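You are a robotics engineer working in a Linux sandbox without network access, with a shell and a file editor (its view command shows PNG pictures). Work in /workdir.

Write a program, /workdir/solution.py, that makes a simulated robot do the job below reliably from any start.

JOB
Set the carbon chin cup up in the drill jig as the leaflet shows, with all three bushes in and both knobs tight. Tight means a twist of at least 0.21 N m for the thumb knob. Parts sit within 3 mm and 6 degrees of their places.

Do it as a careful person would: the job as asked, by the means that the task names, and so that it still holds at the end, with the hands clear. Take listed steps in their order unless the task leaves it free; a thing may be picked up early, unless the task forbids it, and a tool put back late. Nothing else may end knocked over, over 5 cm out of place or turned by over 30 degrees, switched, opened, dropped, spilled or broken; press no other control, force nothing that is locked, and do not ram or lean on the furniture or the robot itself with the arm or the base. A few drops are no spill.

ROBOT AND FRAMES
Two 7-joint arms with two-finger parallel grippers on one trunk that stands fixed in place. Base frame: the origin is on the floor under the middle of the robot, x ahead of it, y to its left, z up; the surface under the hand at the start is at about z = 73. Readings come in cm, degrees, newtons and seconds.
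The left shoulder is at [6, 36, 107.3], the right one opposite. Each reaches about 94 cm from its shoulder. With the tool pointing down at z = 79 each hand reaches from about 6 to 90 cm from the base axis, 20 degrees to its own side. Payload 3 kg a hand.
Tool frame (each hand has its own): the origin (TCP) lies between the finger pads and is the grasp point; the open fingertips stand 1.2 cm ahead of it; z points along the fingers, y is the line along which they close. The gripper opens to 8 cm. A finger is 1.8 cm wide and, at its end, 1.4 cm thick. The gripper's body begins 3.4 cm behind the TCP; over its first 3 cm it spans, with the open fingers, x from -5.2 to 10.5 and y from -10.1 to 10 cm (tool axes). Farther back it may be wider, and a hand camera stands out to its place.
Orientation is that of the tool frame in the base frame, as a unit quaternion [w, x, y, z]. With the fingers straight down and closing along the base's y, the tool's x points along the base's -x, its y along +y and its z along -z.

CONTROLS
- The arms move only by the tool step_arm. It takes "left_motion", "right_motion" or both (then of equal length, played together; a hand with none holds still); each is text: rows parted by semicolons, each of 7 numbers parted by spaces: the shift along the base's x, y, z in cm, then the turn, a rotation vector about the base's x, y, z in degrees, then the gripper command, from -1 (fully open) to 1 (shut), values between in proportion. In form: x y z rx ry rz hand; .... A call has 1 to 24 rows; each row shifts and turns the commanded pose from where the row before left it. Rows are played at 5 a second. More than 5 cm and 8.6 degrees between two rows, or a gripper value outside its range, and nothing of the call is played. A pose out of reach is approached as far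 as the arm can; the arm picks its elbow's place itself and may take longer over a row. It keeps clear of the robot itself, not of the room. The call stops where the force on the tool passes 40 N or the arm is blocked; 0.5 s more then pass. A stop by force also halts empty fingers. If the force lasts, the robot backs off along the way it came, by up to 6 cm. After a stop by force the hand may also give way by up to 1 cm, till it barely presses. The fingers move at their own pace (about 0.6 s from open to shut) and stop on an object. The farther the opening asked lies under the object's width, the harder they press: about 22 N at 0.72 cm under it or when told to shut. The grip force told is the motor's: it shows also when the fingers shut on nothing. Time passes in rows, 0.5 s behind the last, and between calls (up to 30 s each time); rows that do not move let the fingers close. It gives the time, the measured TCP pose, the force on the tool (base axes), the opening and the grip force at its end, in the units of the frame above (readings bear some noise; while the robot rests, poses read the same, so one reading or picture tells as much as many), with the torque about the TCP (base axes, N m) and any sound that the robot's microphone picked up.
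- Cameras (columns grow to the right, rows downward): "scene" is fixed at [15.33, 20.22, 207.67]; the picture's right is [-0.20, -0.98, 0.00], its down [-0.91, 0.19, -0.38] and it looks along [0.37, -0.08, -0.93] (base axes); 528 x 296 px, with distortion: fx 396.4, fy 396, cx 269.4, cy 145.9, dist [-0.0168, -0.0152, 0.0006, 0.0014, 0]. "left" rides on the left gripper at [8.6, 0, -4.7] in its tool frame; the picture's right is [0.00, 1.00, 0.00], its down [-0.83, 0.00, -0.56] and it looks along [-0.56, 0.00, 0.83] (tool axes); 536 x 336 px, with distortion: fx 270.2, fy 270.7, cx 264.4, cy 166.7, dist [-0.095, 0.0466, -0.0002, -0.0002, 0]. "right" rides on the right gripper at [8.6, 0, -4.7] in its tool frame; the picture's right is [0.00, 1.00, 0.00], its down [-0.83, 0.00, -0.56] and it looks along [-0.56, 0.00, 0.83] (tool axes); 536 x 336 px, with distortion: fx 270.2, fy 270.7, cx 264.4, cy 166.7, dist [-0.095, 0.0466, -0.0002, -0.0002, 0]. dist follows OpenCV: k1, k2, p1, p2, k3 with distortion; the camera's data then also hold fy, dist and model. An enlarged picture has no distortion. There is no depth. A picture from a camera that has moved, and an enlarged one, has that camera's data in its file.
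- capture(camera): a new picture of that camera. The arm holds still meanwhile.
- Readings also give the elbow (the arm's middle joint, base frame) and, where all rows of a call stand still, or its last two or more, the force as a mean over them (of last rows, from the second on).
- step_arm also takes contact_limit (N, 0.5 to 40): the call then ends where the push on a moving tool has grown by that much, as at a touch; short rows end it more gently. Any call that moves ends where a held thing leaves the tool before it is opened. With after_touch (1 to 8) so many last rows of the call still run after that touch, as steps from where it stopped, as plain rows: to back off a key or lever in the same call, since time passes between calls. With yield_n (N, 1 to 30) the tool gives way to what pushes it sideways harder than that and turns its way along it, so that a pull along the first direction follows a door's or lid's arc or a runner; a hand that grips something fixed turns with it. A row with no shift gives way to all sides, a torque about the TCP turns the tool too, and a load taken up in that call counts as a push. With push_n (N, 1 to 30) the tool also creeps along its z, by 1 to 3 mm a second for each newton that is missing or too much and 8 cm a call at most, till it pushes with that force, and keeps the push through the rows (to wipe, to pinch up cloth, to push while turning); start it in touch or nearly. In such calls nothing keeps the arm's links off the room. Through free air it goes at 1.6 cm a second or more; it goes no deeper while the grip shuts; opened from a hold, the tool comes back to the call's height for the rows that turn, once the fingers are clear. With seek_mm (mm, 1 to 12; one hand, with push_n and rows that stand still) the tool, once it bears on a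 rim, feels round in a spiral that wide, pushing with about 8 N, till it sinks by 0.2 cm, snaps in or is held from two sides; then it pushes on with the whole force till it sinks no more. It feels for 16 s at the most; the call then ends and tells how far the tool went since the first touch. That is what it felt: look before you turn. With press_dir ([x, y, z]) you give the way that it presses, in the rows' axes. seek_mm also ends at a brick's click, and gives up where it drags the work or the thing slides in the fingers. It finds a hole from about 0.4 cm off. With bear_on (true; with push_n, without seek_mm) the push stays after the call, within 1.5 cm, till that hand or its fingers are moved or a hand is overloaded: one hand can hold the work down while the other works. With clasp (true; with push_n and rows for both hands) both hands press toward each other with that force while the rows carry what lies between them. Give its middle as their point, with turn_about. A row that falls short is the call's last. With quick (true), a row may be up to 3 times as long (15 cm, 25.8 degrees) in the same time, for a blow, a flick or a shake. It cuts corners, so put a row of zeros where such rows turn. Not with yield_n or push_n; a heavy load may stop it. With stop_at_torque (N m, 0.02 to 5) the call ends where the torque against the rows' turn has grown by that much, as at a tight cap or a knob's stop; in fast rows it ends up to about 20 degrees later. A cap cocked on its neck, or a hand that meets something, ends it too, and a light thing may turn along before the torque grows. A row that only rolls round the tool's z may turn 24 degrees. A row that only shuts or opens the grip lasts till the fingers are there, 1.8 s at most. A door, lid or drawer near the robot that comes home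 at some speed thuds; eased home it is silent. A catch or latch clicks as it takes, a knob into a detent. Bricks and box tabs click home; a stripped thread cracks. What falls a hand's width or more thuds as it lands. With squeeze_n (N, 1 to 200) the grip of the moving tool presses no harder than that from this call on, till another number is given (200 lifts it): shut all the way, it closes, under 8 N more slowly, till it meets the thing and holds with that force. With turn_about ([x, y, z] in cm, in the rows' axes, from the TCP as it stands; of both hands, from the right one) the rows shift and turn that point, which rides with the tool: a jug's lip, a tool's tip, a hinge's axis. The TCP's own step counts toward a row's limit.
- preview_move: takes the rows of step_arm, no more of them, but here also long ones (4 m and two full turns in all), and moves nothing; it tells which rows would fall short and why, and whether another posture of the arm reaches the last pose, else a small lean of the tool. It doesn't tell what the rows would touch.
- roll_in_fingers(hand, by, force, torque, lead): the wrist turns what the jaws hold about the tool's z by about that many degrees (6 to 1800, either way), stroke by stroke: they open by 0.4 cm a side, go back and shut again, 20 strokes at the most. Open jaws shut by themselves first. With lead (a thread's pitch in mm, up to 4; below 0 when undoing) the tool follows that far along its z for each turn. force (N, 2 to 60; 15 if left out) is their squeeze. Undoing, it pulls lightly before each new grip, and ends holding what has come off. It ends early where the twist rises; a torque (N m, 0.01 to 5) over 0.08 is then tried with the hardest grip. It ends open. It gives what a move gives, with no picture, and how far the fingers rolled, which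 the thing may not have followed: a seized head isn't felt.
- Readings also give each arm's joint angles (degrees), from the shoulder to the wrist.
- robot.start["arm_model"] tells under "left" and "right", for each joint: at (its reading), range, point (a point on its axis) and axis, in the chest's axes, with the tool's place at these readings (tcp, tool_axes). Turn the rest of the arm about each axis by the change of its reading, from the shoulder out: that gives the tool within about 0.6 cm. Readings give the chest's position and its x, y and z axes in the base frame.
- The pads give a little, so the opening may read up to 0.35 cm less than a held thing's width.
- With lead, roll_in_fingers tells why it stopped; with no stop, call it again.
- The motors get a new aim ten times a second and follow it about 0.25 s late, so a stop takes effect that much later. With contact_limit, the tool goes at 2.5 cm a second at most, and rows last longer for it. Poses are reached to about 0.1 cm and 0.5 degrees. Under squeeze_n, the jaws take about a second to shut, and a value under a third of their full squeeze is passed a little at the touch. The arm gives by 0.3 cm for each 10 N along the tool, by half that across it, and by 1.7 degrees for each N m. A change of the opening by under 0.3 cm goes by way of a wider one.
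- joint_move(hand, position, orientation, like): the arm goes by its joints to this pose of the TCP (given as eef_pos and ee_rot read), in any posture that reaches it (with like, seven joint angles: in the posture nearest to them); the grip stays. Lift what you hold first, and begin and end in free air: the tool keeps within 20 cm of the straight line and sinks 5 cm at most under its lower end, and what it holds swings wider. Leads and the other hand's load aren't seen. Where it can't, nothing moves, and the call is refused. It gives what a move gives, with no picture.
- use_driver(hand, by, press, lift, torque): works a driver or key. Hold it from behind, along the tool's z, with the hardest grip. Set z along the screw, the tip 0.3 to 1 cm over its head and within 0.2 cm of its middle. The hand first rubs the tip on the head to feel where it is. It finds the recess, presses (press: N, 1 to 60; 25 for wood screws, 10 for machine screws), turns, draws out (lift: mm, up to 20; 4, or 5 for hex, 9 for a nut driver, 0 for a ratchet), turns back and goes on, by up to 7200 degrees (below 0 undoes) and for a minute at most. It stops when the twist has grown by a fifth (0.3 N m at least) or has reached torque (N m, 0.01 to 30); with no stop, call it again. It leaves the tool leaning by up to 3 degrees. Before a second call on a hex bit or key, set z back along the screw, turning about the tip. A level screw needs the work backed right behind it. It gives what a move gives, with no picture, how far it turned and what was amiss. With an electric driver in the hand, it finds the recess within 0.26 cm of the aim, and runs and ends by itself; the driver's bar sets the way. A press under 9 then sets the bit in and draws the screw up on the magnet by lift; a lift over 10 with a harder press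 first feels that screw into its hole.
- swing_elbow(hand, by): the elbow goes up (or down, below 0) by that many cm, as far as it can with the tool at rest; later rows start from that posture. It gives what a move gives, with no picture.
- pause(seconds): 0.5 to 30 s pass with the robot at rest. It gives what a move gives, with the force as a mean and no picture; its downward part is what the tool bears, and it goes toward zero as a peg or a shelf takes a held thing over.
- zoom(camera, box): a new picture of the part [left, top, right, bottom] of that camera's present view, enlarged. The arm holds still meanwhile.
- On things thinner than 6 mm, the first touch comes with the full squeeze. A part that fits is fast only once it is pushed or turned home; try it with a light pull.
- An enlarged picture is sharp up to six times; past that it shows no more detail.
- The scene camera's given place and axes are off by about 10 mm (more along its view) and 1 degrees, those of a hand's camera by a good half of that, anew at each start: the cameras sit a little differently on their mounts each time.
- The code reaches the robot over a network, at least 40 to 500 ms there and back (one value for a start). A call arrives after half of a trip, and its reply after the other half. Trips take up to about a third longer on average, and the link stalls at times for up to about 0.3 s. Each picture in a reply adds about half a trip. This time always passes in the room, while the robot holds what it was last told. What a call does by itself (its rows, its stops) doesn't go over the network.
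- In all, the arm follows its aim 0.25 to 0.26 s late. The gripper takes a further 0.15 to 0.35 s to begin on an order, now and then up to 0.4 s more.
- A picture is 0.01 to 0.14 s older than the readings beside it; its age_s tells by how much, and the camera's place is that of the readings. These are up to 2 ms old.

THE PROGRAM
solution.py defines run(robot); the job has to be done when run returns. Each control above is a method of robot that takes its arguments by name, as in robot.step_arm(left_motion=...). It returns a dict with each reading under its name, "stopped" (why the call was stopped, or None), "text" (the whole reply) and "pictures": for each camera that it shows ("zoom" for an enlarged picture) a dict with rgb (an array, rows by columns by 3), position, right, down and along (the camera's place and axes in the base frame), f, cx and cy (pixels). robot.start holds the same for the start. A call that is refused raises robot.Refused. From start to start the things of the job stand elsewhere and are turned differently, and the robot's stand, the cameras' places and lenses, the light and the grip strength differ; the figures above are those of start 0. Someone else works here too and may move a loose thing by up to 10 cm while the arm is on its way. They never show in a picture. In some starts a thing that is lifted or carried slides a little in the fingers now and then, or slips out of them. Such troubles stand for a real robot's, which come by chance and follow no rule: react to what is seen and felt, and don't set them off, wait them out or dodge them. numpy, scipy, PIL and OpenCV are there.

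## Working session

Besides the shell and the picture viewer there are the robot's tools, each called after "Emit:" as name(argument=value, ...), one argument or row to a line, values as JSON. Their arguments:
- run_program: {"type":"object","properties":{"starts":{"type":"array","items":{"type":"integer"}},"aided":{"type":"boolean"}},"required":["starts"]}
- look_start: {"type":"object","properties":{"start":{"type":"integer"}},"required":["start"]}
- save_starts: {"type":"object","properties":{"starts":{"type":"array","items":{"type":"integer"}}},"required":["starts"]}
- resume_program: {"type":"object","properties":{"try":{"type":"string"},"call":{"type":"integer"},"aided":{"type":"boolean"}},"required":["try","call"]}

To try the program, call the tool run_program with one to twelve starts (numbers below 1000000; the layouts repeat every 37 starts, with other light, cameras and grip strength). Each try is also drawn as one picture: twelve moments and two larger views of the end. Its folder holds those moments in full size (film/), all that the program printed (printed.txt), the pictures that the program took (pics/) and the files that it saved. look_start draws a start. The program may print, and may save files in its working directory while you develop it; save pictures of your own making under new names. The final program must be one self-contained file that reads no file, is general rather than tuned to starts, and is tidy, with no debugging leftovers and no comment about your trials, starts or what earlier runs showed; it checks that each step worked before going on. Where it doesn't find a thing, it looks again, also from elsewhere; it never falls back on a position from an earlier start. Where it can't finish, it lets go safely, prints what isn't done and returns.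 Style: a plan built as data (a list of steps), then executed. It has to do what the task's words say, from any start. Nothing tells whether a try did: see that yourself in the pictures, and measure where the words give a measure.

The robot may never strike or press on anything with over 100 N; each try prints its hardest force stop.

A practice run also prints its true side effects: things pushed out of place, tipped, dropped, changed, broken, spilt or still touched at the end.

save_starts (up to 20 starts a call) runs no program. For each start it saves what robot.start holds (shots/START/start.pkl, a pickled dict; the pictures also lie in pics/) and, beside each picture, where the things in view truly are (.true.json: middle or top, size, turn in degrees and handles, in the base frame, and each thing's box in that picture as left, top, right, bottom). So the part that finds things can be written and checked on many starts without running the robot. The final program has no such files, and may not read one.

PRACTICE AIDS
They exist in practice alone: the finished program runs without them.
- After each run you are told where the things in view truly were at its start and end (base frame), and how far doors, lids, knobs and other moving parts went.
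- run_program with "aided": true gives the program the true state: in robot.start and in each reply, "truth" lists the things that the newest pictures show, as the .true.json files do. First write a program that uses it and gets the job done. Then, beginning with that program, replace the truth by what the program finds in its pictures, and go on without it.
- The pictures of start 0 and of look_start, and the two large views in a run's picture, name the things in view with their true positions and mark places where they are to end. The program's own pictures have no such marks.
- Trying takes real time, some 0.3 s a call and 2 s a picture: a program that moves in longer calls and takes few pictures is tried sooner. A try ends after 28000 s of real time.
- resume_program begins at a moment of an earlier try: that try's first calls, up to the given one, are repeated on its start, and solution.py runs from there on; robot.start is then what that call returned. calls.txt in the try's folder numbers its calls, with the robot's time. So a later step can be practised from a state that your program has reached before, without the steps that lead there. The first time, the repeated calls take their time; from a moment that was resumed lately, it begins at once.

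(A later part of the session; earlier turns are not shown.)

```bash
cd /workdir && b=$(grep -n "does not go in" runs/020_start1/log.txt | head -1 | cut -d: -f1); sed -n "$((b-62)),$((b+50))p" runs/020_start1/log.txt | grep -v "zoom\|> let_go\|> measure\|watcher" | sed -E "s/ M=\[[^]]*\] q=\[[^]]*\]//; s/ +/ /g" | cut -c1-300
```

```text
[ 379.4 # 192] . step_arm {'right_motion': 22} T([ 64.13 -18.72 95.68] yaw=90 lean=[32. 0.]) w=7.95 g=0 F=[ 1.5 -0.2 0.4] 
[ 379.4 # 194] pic 16 load
[ 379.4 # 194] < measure_load <dowel pin mid=[64.14 3.41 80.97] tilt=0 yaw=-90 sc=0.62 err=[-0.06 -0.09 0.07] ttilt=0 tyaw=-6.0> cpu=0.6
[ 379.4 # 194] > lower_load <move left cost=0.33 pick=T([ 53.77 -12.64 77.17] yaw=-120 lean=[ 0. -0.]) place=T([64.26 3.34 77.93] yaw=-90 lean=[ 0. -0.])> 1.40
[ 382.6 # 195] . step_arm {'left_motion': 7, 'contact_limit': 5} T([64.31 3.3 79.68] yaw=-90 lean=[ 0. -0.]) w=1.12 g=28 F=[-0.7 -0.9 -0.4] 
[ 386.1 # 196] . step_arm {'left_motion': 14, 'contact_limit': 5} T([64.29 3.36 77.77] yaw=-90 lean=[0. 0.]) w=1.12 g=28 F=[ 2.3 -1.3 1.6] 
[ 386.1 # 198] pic 17 load
[ 386.1 # 198] < measure_load <dowel pin mid=[64.26 5.34 75.6 ] tilt=7 yaw=-90 sc=0.74 err=[-0.04 1.94 -0.9 ] ttilt=0 tyaw=-6.0> cpu=0.6
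[ 389.3 # 199] . step_arm {'left_motion': 7} T([64.32 3.36 80.93] yaw=-90 lean=[0. 0.]) w=1.12 g=28 F=[-0.4 0.2 0. ] 
[ 389.3 # 201] pic 18 load
[ 389.3 # 201] < measure_load <dowel pin mid=[64.28 4.12 79.33] tilt=10 yaw=-90 sc=0.55 err=[-0.02 0.72 -0.27] ttilt=0 tyaw=-6.0> cpu=1.1
[ 389.3 # 201] > lower_load <move left cost=0.33 pick=T([ 53.77 -12.64 77.17] yaw=-120 lean=[ 0. -0.]) place=T([64.26 3.34 77.93] yaw=-90 lean=[ 0. -0.])> 1.40
[ 392.6 # 202] . step_arm {'left_motion': 5, 'contact_limit': 5} T([64.31 2.3 79.93] yaw=-90 lean=[10. 0.]) w=1.12 g=28 F=[0. 0.3 0.1] 
[ 394.9 # 203] . step_arm {'left_motion': 14, 'contact_limit': 5} T([64.29 2.37 79.2 ] yaw=-90 lean=[10. 0.]) w=1.12 g=27 F=[1.1 0.4 0.3] STOP row 8 (left hand): touch
[ 399.9 # 204] . step_arm {'left_motion': 2, 'push_n': 8, 'seek_mm': 3, 'press_dir': [0, 0, -1]} T([64.36 2.89 78.44] yaw=-90 lean=[11. 1.]) w=1.12 g=28 F=[0.3 0.6 0. ] STOP row 2 (left hand): it sank and bears again, or is held from two sides
[ 399.9 # 204] text: left joints allow a turn about the tool's z of: [180.0, -200.0] | the left tool went since the first touch: [0.01, 0.56, -0.76] | stopped in row 2 (left hand): it sank and bears again, or is held from two sides; the commanded pose is now the measured one
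[ 399.9 # 206] pic 19 load
[ 399.9 # 206] < measure_load <dowel pin mid=[64.28 3.95 77. ] tilt=0 yaw=-90 sc=0.82 err=[-0.02 0.75 -0.2 ] ttilt=10 tyaw=-6.0> cpu=0.5
[ 403.0 # 207] . step_arm {'left_motion': 7} T([64.35 2.9 81.84] yaw=-90 lean=[11. 1.]) w=1.12 g=28 F=[-0.5 0.4 -0.5] 
[ 403.0 # 209] pic 20 load
[ 403.0 # 209] < measure_load <dowel pin mid=[64.29 3.11 80.63] tilt=10 yaw=-90 sc=0.63 err=[-0.01 -0.09 0.03] ttilt=10 tyaw=-6.0> cpu=0.9
[ 403.0 # 209] > lower_load <move left cost=0.33 pick=T([ 53.77 -12.64 77.17] yaw=-120 lean=[ 0. -0.]) place=T([64.26 3.34 77.93] yaw=-90 lean=[ 0. -0.])> 1.40
[ 406.3 # 210] . step_arm {'left_motion': 6, 'contact_limit': 5} T([64.27 3.31 79.69] yaw=-90 lean=[1. 0.]) w=1.12 g=27 F=[ 0.3 -0.1 0. ] 
[ 410.1 # 211] . step_arm {'left_motion': 14, 'contact_limit': 5} T([64.31 3.31 77.77] yaw=-90 lean=[1. 0.]) w=1.12 g=28 F=[0.8 0.4 0.3] STOP row 14 (left hand): touch
[ 410.1 # 213] pic 21 load
[ 410.1 # 213] < measure_load <dowel pin mid=[64.29 5.52 75.49] tilt=8 yaw=-90 sc=0.73 err=[-0.01 2.12 -1.01] ttilt=0 tyaw=-6.0> cpu=0.6
[ 413.3 # 214] . step_arm {'left_motion': 7} T([64.28 3.3 81.21] yaw=-90 lean=[1. 0.]) w=1.12 g=28 F=[-0.5 1.4 0.2] 
[ 413.3 # 216] pic 22 load
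[ 413.3 # 216] < measure_load <dowel pin mid=[64.23 3.76 79.72] tilt=2 yaw=-90 sc=0.67 err=[-0.07 0.36 -0.18] ttilt=0 tyaw=-6.0> cpu=0.9
[ 413.3 # 216] > lower_load <move left cost=0.33 pick=T([ 53.77 -12.64 77.17] yaw=-120 lean=[ 0. -0.]) place=T([64.26 3.34 77.93] yaw=-90 lean=[ 0. -0.])> 1.40
[ 416.2 # 217] . step_arm {'left_motion': 4, 'contact_limit': 5} T([64.34 2.79 79.99] yaw=-90 lean=[3. 0.]) w=1.12 g=28 F=[-0.7 -0.7 -0.5] 
[ 418.5 # 218] . step_arm {'left_motion': 14, 'contact_limit': 5} T([64.38 2.76 79.19] yaw=-90 lean=[3. 0.]) w=1.12 g=28 F=[ 0.9 0.4 -0.3] STOP row 8 (left hand): touch
[ 428.2 # 219] . step_arm {'left_motion': 2, 'push_n': 8, 'seek_mm': 3, 'press_dir': [0, 0, -1]} T([64.34 3.34 77.74] yaw=-90 lean=[3. 0.]) w=1.12 g=28 F=[-0.2 -0.2 0.3] STOP row 2 (left hand): it sank and bears again, or is held from two sides
[ 428.2 # 219] text: left joints allow a turn about the tool's z of: [180.0, -200.0] | the left tool went since the first touch: [-0.05, 0.6, -1.44] | stopped in row 2 (left hand): it sank and bears again, or is held from two sides; the commanded pose is now the measured one
[ 428.2 # 221] pic 23 load
[ 428.2 # 221] < measure_load <dowel pin mid=[64.29 3.83 76.31] tilt=2 yaw=-90 sc=0.73 err=[-0.01 0.43 -0.19] ttilt=1 tyaw=-7.0> cpu=0.5
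[ 431.3 # 222] . step_arm {'left_motion': 7} T([64.31 3.31 81.12] yaw=-90 lean=[3. 0.]) w=1.12 g=28 F=[ 0.4 -0.5 -0.3] 
[ 431.3 # 222] ! put_down: the dowel pin does not go in
[ 431.3 # 222] ! seat: the dowel pin does not go in
[ 431.3 # 222] PRINT left dowel pin into the base: the dowel pin does not go in
[ 431.3 # 222] > recover
[ 431.3 # 222] > set_aside left
[ 431.3 # 222] > travel right T([ 54. -58. 100.] yaw=0 lean=[ 0. -0.])
[ 436.5 # 223] . step_arm {'right_motion': 22} T([ 53.82 -57.95 100.02] yaw=-0 lean=[ 0. -0.]) w=7.95 g=0 F=[-0.6 -0.9 0.4] 
[ 436.5 # 223] > put_down <move left cost=0.00 pick=T([64.32 3.31 81.12] yaw=-90 lean=[3. 0.]) place=T([54.32 -9.51 77.27] yaw=-90 lean=[1. 0.])>
[ 436.5 # 223] > travel left T([54.32 -9.51 80.27] yaw=-90 lean=[1. 0.])
[ 440.6 # 224] . step_arm {'left_motion': 13} T([54.26 -9.47 80.19] yaw=-90 lean=[1. 0.]) w=1.12 g=28 F=[ 0.8 -0.9 -0.7] 
[ 440.6 # 225] > travel right T([ 54.22 -31.22 93.51] yaw=90 lean=[32. -0.])
[ 446.5 # 226] . step_arm {'right_motion': 23} T([ 54.11 -31.21 93.46] yaw=90 lean=[32. 0.]) w=7.95 g=0 F=[ 0.5 -0.1 0.2] 
[ 446.5 # 228] pic 24 load
[ 446.5 # 228] < measure_load <dowel pin mid=[54.22 -9.52 79.02] tilt=2 yaw=-90 sc=0.72 err=[-0.08 -0.02 0.02] ttilt=2 tyaw=-7.0> cpu=0.8
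[ 446.5 # 228] > lower_load <move left cost=0.00 pick=T([64.32 3.31 81.12] yaw=-90 lean=[3. 0.]) place=T([54.32 -9.51 77.27] yaw=-90 lean=[1. 0.])> 0.00
[ 450.0 # 229] . step_arm {'left_motion': 7, 'contact_limit': 5} T([54.36 -9.18 77.56] yaw=-90 lean=[ 3. -0.]) w=1.12 g=28 F=[-0.6 -0.2 0. ] 
[ 451.6 # 230] . step_arm {'left_motion': 5, 'contact_limit': 5} T([54.27 -9.07 77.05] yaw=-90 lean=[3. 0.]) w=1.12 g=28 F=[-1.4 0.2 2.8] 
[ 451.6 # 232] pic 25 load
[ 451.6 # 232] < measure_load <dowel pin mid=[54.24 -8.97 75.85] tilt=3 yaw=-90 sc=0.53 err=[-0.06 0.03 0.05] ttilt=0 tyaw=-6.0> cpu=0.9
[ 454.3 # 233] . step_arm {'left_motion': 1} T([54.29 -9.08 76.92] yaw=-90 lean=[3. 0.]) w=2.14 g=0 F=[-0.9 -0.7 -0.2] 
[ 456.6 # 234] . step_arm {'left_motion': 8} T([54.4 -9.03 83.48] yaw=-90 lean=[3. 0.]) w=2.14 g=0 F=[ 0.5 0. -1. ] 
[ 458.3 # 235] . step_arm {'left_motion': 1} T([54.4 -9.03 83.49] yaw=-90 lean=[3. 0.]) w=7.96 g=0 F=[-0.6 -0.2 -1.2] 
[ 458.3 # 237] pic 26 put
[ 458.3 # 237] < put_down <dowel pin mid=[54.24 -9.02 75.83] tilt=0 yaw=-90 sc=0.66 err=[-0.06 -0.02 0.03] ttilt=0 tyaw=-6.0> cpu=3.0
[ 458.3 # 237] > seat dowel pin P([64.26 3.34 74.73] yaw=90.0 tilt=0)
[ 458.3 # 237] > loose_part dowel pin P([64.26 3.34 74.73] yaw=90.0 tilt=0)
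[ 458.3 # 237] < loose_part <dowel pin mid=[54.24 -9.02 75.83] tilt=0 yaw=-90 sc=0.66 err=[-0.06 -0.02 0.03] ttilt=0 tyaw=-6.0> cpu=0.0
[ 458.3 # 237] > inspect <dowel pin mid=[54.24 -9.02 75.83] tilt=0 yaw=-90 sc=0.66 err=[-0.06 -0.02 0.03] ttilt=0 tyaw=-6.0> [left, right]
[ 458.3 # 237] > travel right T([ 54. -58. 100.] yaw=0 lean=[ 0. -0.])
[ 465.8 # 238] . step_arm {'right_motion': 23} T([ 54.09 -57.9 100.11] yaw=0 lean=[ 0. -0.]) w=7.95 g=0 F=[0. 0. 0.9] 
[ 465.8 # 239] > travel left T([53.48 -6.19 87.45] yaw=-75 lean=[-2. -0.])
[ 469.1 # 240] . step_arm {'left_motion': 9} T([53.42 -6.1 87.43] yaw=-75 lean=[-2. -0.]) w=7.96 g=0 F=[-0.6 -0.3 0.9] 
[ 469.1 # 242] > travel left T([56.31 -6.95 87.45] yaw=-135 lean=[-1. 1.])
[ 473.0 # 243] . step_arm {'left_motion': 13} T([56.46 -6.98 87.39] yaw=-135 lean=[-1. 1.]) w=7.96 g=0 F=[ 0. -0.1 -0.6] 
[ 473.0 # 244] < search [<dowel pin mid=[54.25 -9.05 75.79] tilt=0 yaw=-90 sc=0.68 err=[-0.05 -0.05 -0.01] ttilt=0 tyaw=-6.0>] cpu=1.0
[ 473.0 # 244] pic 27 inspect
[ 473.0 # 244] < inspect <dowel pin mid=[54.25 -9.05 75.79] tilt=0 yaw=-90 sc=0.68 err=[-0.05 -0.05 -0.01] ttilt=0 tyaw=-6.0> cpu=2.2
[ 473.0 # 244] sits False <dowel pin mid=[54.25 -9.05 75.79] tilt=0 yaw=-90 sc=0.68 err=[-0.05 -0.05 -0.01] ttilt=0 tyaw=-6.0> miss=15.94 0.3
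```

```bash
cd /workdir; ls; wc -l src/*.py solution.py; ls runs | tail -30
```

```text
dev
pics
runs
shots
solution.py
src
start0
   194 src/10_geometry.py
    89 src/15_cues.py
   135 src/20_kit.py
   219 src/30_vision.py
   243 src/40_bench.py
   306 src/50_arms.py
   200 src/60_planning.py
   379 src/70_skills.py
    67 src/80_plan.py
  1958 solution.py
  3790 total
012_start7
013_start1
014_start1
014_start6
015_start10
015_start6
016_start11
016_start15
016_start17
016_start18
016_start2
016_start6
017_start15
017_start2
018_start0
018_start11
018_start13
018_start17
018_start3
018_start6
019_start11
019_start13
019_start3
019_start4
020_start1
020_start13
020_start5
020_start7
020_start8
020_start9
```

```bash
cd /workdir; cat src/10_geometry.py src/15_cues.py src/20_kit.py
```

```text
from collections import Counter, namedtuple
from contextlib import suppress
from dataclasses import dataclass, replace
from functools import cache, cached_property
from itertools import islice

import cv2
import numpy as np
from scipy import ndimage
from scipy.spatial import ConvexHull
from scipy.spatial.transform import Rotation

# ---------------------------------------------------------------------------
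# Geometry. Lengths are in cm, angles in degrees, poses are 4 x 4 matrices.
# ---------------------------------------------------------------------------

X, Y, Z = np.eye(3)
ROUND = 24


def dot(first, second):
    return np.einsum("...k,...k->...", first, second)


def length(vector):
    return np.sqrt(dot(vector, vector))


def unit(vector):
    return vector / np.maximum(length(vector), 1e-9)[..., None]


def shift(*offset):
    pose = np.eye(4)
    pose[:3, 3] = np.ravel(offset)
    return pose


def turn(vector):
    """The pose of a rotation vector."""
    pose = np.eye(4)
    pose[:3, :3] = cv2.Rodrigues(np.radians(np.asarray(vector, float)))[0]
    return pose


def turn_of(pose):
    return Rotation.from_matrix(pose[:3, :3]).as_rotvec(degrees=True)


def angle(first, second):
    return np.degrees(np.arccos(np.clip(dot(unit(first), unit(second)), -1, 1)))


def swing(start, end):
    """The shortest rotation vector that takes one direction to another."""
    axis = np.cross(start, end)
    if length(axis) < 1e-6:
        axis = np.cross(start, X if abs(start[0]) < 0.9 else Y)
    return unit(axis) * angle(start, end)


def bearing(vector):
    return np.degrees(np.arctan2(vector[1], vector[0]))


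def invert(pose):
    inverse = np.eye(4)
    inverse[:3, :3] = pose[:3, :3].T
    inverse[:3, 3] = -pose[:3, 3] @ pose[:3, :3]
    return inverse


def apply(pose, points):
    return points @ pose[:3, :3].T + pose[:3, 3]


def placed(pose, local, point):
    """The pose, shifted so that its local point lies at the given point."""
    return shift(point - apply(pose, local)) @ pose


def nudged(pose, change):
    """The pose after a shift and a turn in its own axes."""
    return pose @ shift(change[:3]) @ turn(change[3:])


def change_of(pose):
    return np.append(pose[:3, 3], turn_of(pose))


def lattice(first, second, reach, step):
    """Offsets a step apart, within a reach, in the plane of two directions."""
    steps = np.mgrid[-int(reach / step):int(reach / step) + 1, -int(reach / step):int(reach / step) + 1]
    offsets = step * steps.reshape(2, -1).T @ np.array([first, second])
    return offsets[length(offsets) <= reach + step / 2]


def oval(half_x, half_y, z, x=0.0, sides=32):
    arc = np.linspace(0, 2 * np.pi, sides, endpoint=False)
    return np.stack([x + half_x * np.cos(arc), half_y * np.sin(arc), np.full(sides, z)], 1)


def circle(radius, z, x=0.0, sides=20):
    return oval(radius, radius, z, x, sides)


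def rectangle(half_x, half_y, corner, z, x=0.0, y=0.0):
    quarters = [(1, 1), (-1, 1), (-1, -1), (1, -1)]
    return np.array([[x + sx * (half_x - corner) + corner * np.cos(arc),
                      y + sy * (half_y - corner) + corner * np.sin(arc), z]
                     for k, (sx, sy) in enumerate(quarters)
                     for arc in (k + np.linspace(0, 1, 4)) * np.pi / 2])


def box(xs, ys, zs):
    return np.array([[x, y, z] for x in xs for y in ys for z in zs], float)


def along_loops(loops, spacing):
    """Evenly spaced points along closed loops, and the loops' directions there."""
    starts = np.vstack(loops)
    sides = np.vstack([part for loop in loops for part in (loop[1:], loop[:1])]) - starts
    lengths = length(sides) + 1e-9
    ends = np.cumsum(lengths)
    along = np.arange(spacing / 2, ends[-1], spacing)
    side = np.searchsorted(ends, along)
    ahead = sides[side] / lengths[side, None]
    return starts[side] + ahead * (lengths[side] - ends[side] + along)[:, None], ahead


class Body:
    """The bounds of a set of corners."""

    def __init__(self, corners):
        self.corners = corners
        self.size = np.ptp(corners, axis=0)
        self.middle = corners.min(0) + self.size / 2
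        self.radius = length(corners - self.middle).max()


class Solid(Body):
    """A convex body round some sets of points."""

    def __init__(self, *point_sets):
        super().__init__(np.vstack(point_sets))
        self.hull = ConvexHull(self.corners)
        planes = np.unique(self.hull.equations.round(4), axis=0).astype(np.float32)
        self.normals, self.offsets = planes[:, :3], planes[:, 3:]

    def beyond_faces(self, points):
        return self.normals @ points.reshape(-1, 3).T.astype(np.float32) + self.offsets

    def distance(self, points):
        """How far the points lie outside at the least; negative inside."""
        return self.beyond_faces(points).max(0)

    def hides(self, points, eye):
        """Which of the points the body hides from the eye."""
        start, end = self.beyond_faces(points) + 0.015, self.beyond_faces(eye)
        meets = start / (start - end + 1e-9)
        entry = (meets * (start > 0)).max(0)
        leave = np.where((start <= 0) & (end > 0), meets, 1).min(0)
        return (entry < leave) & ~((start > 0) & (end > 0)).any(0)

    @cached_property
    def skin(self):
        """Points all over the surface."""
        points, step = [self.corners], max(0.4, self.radius / 25)
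        for a, b, c in self.corners[self.hull.simplices]:
            count = int(length(np.array([b - a, c - b, a - c])).max() / step * 1.5) + 2
            u, v = np.meshgrid(*[np.linspace(0, 1, count)] * 2)
            inside = u + v <= 1.0001
            points.append(a + np.outer(u[inside], b - a) + np.outer(v[inside], c - a))
        points = np.vstack(points)
        return points[np.unique(np.round(points / step), axis=0, return_index=True)[1]]


class Shape(Body):
    """Convex solids with the rims that show on them.

    z is up from the underside, and the shape looks the same after each of so many spins round it.
    crispness is under 1 where the outline fades into shade.
    """

    def __init__(self, solids, rims=(), spins=2, crispness=1.0):
        super().__init__(np.vstack([solid.corners for solid in solids]))
        self.solids, self.rims, self.spins, self.crispness = solids, list(rims), spins, crispness
        self.long, self.round = spins == 2, spins == ROUND

    @cached_property
    def skin(self):
        return np.vstack([solid.skin for solid in self.solids])


# ---------------------------------------------------------------------------
# Cues: what gives a part away in a picture laid flat on a level grid
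# ---------------------------------------------------------------------------

CELL = 0.25
STRONGER_HUES = 2.5 * np.eye(3) - 0.5


def redness(rgb):
    return (rgb[..., 0] - rgb[..., 1:].max(-1)) / (rgb.mean(-1) + 20)


def yellowness(rgb):
    return (rgb[..., :2].min(-1) - rgb[..., 2]) / (rgb.mean(-1) + 20)


def blueness(rgb):
    return (rgb[..., 2] - rgb[..., 0]) / (rgb.mean(-1) + 20)


def greyness(rgb):
    return 0.6 - np.ptp(rgb, axis=-1) / (rgb.mean(-1) + 20)


def lightness(rgb):
    return np.log(rgb.mean(-1) + 10)


def darkness(rgb):
    return -lightness(rgb)


def edge_field(rgb, blur):
    """The colour edges at a blur in pixels, in units of a clear edge's steepness.

    The two channels are the steepness times the cosine and the sine of twice
    the edge's direction, so that light-to-dark and dark-to-light read alike.
    """
    image = cv2.GaussianBlur(cv2.transform(rgb.astype(np.float32), STRONGER_HUES), (0, 0), 0.8 * blur)
    dx, dy = (cv2.Sobel(image, -1, *order, scale=1 / 8) for order in ((1, 0), (0, 1)))
    field = np.dstack([(dx * dx - dy * dy) @ np.ones(3, np.float32), (dx * dy) @ np.full(3, 2, np.float32)])
    steepness = np.sqrt(length(field)) + 1e-6
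    light = cv2.blur(image, (15, 15)).mean(-1)
    clear = 2 * np.percentile(steepness[::3, ::3], 40) + (0.02 * light + 0.5) / blur
    return field / (steepness * clear)[..., None]


def doubled(normal):
    return np.stack([normal[:, 0] ** 2 - normal[:, 1] ** 2, 2 * normal[:, 0] * normal[:, 1]], 1)


class Blob:
    """A spot that is high in some colour measure."""

    def __init__(self, colour, radius, height):
        self.colour, self.radius, self.height = colour, radius, height

    def feature(self, flat):
        radius = self.radius / CELL
        smooth = cv2.GaussianBlur(self.colour(flat.astype(np.float32)), (0, 0), 0.75 * radius)
        xx, yy, xy = (cv2.Sobel(smooth, -1, *order, scale=radius ** 2 / 4) for order in ((2, 0), (0, 2), (1, 1)))
        bulge = np.sqrt(np.maximum(-(xx + yy) / 2 - 0.7 * np.hypot((xx - yy) / 2, xy), 0))
        return (bulge + cv2.dilate(bulge, np.ones((5, 5), np.uint8)))[..., None]

    def strength(self, feature):
        return feature[..., 0]


class Rims:
    """Level loops of edges, turned any way."""

    def __init__(self, loops):
        self.points, self.ahead = along_loops(loops, CELL)
        self.radius, self.height = length(self.points[:, :2]).max(), self.points[0, 2]

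    def feature(self, flat):
        field = edge_field(flat, 1.2)
        return field / np.hypot(length(field), 1.5)[..., None]

    def strength(self, feature):
        half, best = int(self.radius / CELL) + 1, 0
        for yaw in np.linspace(0, 180, int(2.8 * self.radius) + 4, endpoint=False):
            columns, rows, _ = np.round(apply(turn(yaw * Z), self.points) / CELL).astype(int).T + half
            kernel = np.zeros((2 * half + 1, 2 * half + 1, 2), np.float32)
            kernel[rows, columns] = -doubled(apply(turn(yaw * Z), self.ahead)) / len(rows)
            best = np.maximum(best, sum(cv2.filter2D(feature[..., k], -1, kernel[..., k]) for k in (0, 1)))
        return best


# ---------------------------------------------------------------------------
# The kit. The jig's frame lies under the middle of its base, on the kit board,
# with x along the base to the robot's left and y toward the robot.
# ---------------------------------------------------------------------------

TABLE_HEIGHT = 73.0
TABLE_TOP, BASE_TOP, SHOULDER_TOP, STUD_TOP = -1.0, 2.1, 7.0, 9.5
PIN_X, POST_X, BUSH_X, WALL_X = 6.4, 9.8, 2.7, 60.0


def lathe(*profile, x=0.0):
    return Solid(*[circle(radius, z, x) for radius, z in profile])


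def plate(half_x, half_y, corner, low, high, x=0.0, y=0.0):
    return Solid(*[rectangle(half_x, half_y, corner, z, x, y) for z in (low, high)])


def dome(*profile):
    return Solid(*[oval(half_x, half_y, z) for half_x, half_y, z in profile])


def holes(radius, z, *places):
    return [circle(radius, z, x) for x in places]


def bush(bore):
    return Shape([lathe((0.56, 0), (0.68, 0.1), (0.68, 1.21)),
                  lathe((0.97, 1.21), (1.02, 1.35), (1.02, 2.32), (0.97, 2.42), (0.92, 2.5))],
                 [circle(0.97, 2.42), circle(bore + 0.11, 2.5), circle(0.97, 1.21), circle(bore, 0)], ROUND)


TABLE = plate(57, 28, 0.1, TABLE_TOP - 1, TABLE_TOP, y=-8.5)
BOARD = plate(38, 16, 0.1, TABLE_TOP, 0, y=-1.5)
RACKS = [plate(1.9, 4.9, 0.3, 0, 1.4, 19, 6.5), plate(8, 2, 0.3, 0, 1.4, -25, 8.5)]
BASE = Shape([plate(12, 5, 0.4, 0, BASE_TOP)]
             + [lathe((0.9, BASE_TOP), (0.9, SHOULDER_TOP), x=x) for x in (-POST_X, POST_X)]
             + [lathe((0.4, SHOULDER_TOP), (0.4, STUD_TOP - 0.1), (0.3, STUD_TOP), x=x) for x in (-POST_X, POST_X)],
             [rectangle(12, 5, 0.4, BASE_TOP)] + holes(0.9, SHOULDER_TOP, -POST_X, POST_X)
             + holes(0.66, BASE_TOP, -PIN_X, PIN_X))
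LEAFLET = Shape([Solid(box((-21, 21), (0, -0.5), (0,)), box((-21, 21), (-15.2, -15.7), (26.5,)))])


@dataclass(frozen=True, eq=False)
class Kind:
    """A kind of part.

    colour is high on its last solid, and its cues give it away from above.
    It is gripped across its width at the grip height. seats are the places
    of its underside in the jig, and depth is how far the fit guides it there.
    A threaded part is then screwed down by the length of its thread.
    """
    name: str
    shape: Shape
    colour: object
    cues: tuple
    tries: int
    width: float
    grip_height: float
    seats: tuple
    depth: float
    thread: float = 0.0


FORM_RIMS = [rectangle(7.8, 2.7, 0.8, 1.6)] + holes(0.64, 1.6, -PIN_X, PIN_X)
TEMPLATE_RIMS = [rectangle(11.4, 1.9, 0.4, 1.2)] + holes(0.74, 1.2, -BUSH_X, 0, BUSH_X) + holes(0.48, 1.2, -POST_X, POST_X)

PIN = Kind(
    "dowel pin",
    Shape([lathe((0.44, 0), (0.6, 0.14), (0.6, 3.46), (0.44, 3.6))],
          holes(0.6, 0.14, 0) + holes(0.6, 3.46, 0) + holes(0.44, 0, 0) + holes(0.44, 3.6, 0), ROUND),
    greyness, (Blob(darkness, 0.6, 1.0), Blob(lightness, 0.4, 3.5), Rims([rectangle(1.8, 0.65, 0.2, 0.6)])),
    tries=90, width=1.2, grip_height=2.9, seats=((PIN_X, 0, 0.7), (-PIN_X, 0, 0.7)), depth=1.4)
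FORM = Kind(
    "green form",
    Shape([plate(7.8, 2.7, 0.8, 0, 1.6),
           dome((4.0, 2.25, 1.6), (3.95, 2.23, 3.05), (3.25, 1.83, 3.7), (1.9, 1.1, 4.12), (0.5, 0.3, 4.3))],
          FORM_RIMS),
    yellowness, (Rims(FORM_RIMS),),
    tries=9, width=5.4, grip_height=1.2, seats=((0, 0, BASE_TOP),), depth=2.2)
CUP = Kind(
    "chin cup",
    Shape([dome((4.55, 2.5, 0), (4.46, 2.5, 1.4), (4.15, 2.3, 2.0), (3.75, 1.85, 2.4), (2.45, 1.35, 2.75),
                (0.7, 0.4, 3.0))], crispness=0.75),
    greyness, (Rims([oval(4.7, 2.7, 1.0)]),),
    tries=27, width=5.0, grip_height=1.1, seats=((0, 0, BASE_TOP + 1.6),), depth=2.7)
TEMPLATE = Kind(
    "drill template", Shape([plate(11.4, 1.9, 0.4, 0, 1.2)], TEMPLATE_RIMS), greyness, (Rims(TEMPLATE_RIMS[1:]),),
    tries=9, width=3.8, grip_height=0.7, seats=((0, 0, SHOULDER_TOP),), depth=2.5)
RED_BUSH = Kind(
    "red bush", bush(0.19), redness, (Blob(redness, 0.9, 1.4),),
    tries=18, width=1.95, grip_height=1.9, seats=((BUSH_X, 0, SHOULDER_TOP), (-BUSH_X, 0, SHOULDER_TOP)), depth=1.2)
YELLOW_BUSH = Kind(
    "yellow bush", bush(0.3), yellowness, (Blob(yellowness, 0.9, 1.4),),
    tries=18, width=1.95, grip_height=1.9, seats=((0, 0, SHOULDER_TOP),), depth=1.2)
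KNOB = Kind(
    "thumb knob",
    Shape([lathe((0.9, 0), (0.9, 0.81)),
           Solid(circle(1.56, 0.81), circle(1.76, 0.86, sides=10), circle(1.76, 2.02, sides=10), circle(1.52, 2.2))],
          [circle(1.52, 2.2), circle(0.43, 2.2), circle(0.45, 0), circle(0.87, 0)], 10),
    greyness, (Blob(darkness, 1.3, 1.5),),
    tries=21, width=3.2, grip_height=1.55, seats=((POST_X, 0, 8.9), (-POST_X, 0, 8.9)), depth=0.6, thread=0.7)
END_OVER_END = shift(0, 0, PIN.shape.size[2]) @ turn(180 * Y)
KINDS = (FORM, RED_BUSH, YELLOW_BUSH, KNOB, TEMPLATE, CUP, PIN)


# ---------------------------------------------------------------------------
# The gripper, in its tool frame
# ---------------------------------------------------------------------------

DOWN = np.diag([-1.0, 1.0, -1.0, 1.0])
PICTURE, FOCAL, LENS_TILT = np.array([536, 336]), 265, 34.25
LENS = shift(8.6, 0, -4.7) @ turn(-LENS_TILT * Y) @ turn(90 * Z)
BODY = [((-2.1, 2.1), (-10.1, 10.1), (-10, -3.4)),
        ((-5.3, -2), (-1.7, 1.7), (-8.5, -4.4)),
        ((7.3, 9.4), (-1.8, 1.8), (-8.7, -4.7)),
        ((9.4, 10.6), (-1.8, 1.8), (-8.7, -5.7)),
        ((2, 9), (-1.2, 1.2), (-11, -6.5)),
        ((-4.8, 4.8), (-4.8, 4.8), (-17, -10)),
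        ((-7, 7), (-7, 7), (-30, -17))]
ROOM_ROUND_HAND = [Solid(box(*np.add(sides, (-3, 3)))) for sides in BODY]


def finger_boxes(opening):
    half = opening / 2
    return [((-across, across), sorted((side * half, side * (half + thick))), along)
            for side in (-1, 1)
            for across, thick, along in ((0.92, 1.45, (-0.6, 1.2)), (1.05, 2.0, (-2, -0.6)), (1.05, 2.7, (-3.4, -2)))]


@cache
def gripper_solids(opening):
    return [Solid(box(*sides)) for sides in finger_boxes(opening) + BODY[:2]]
```

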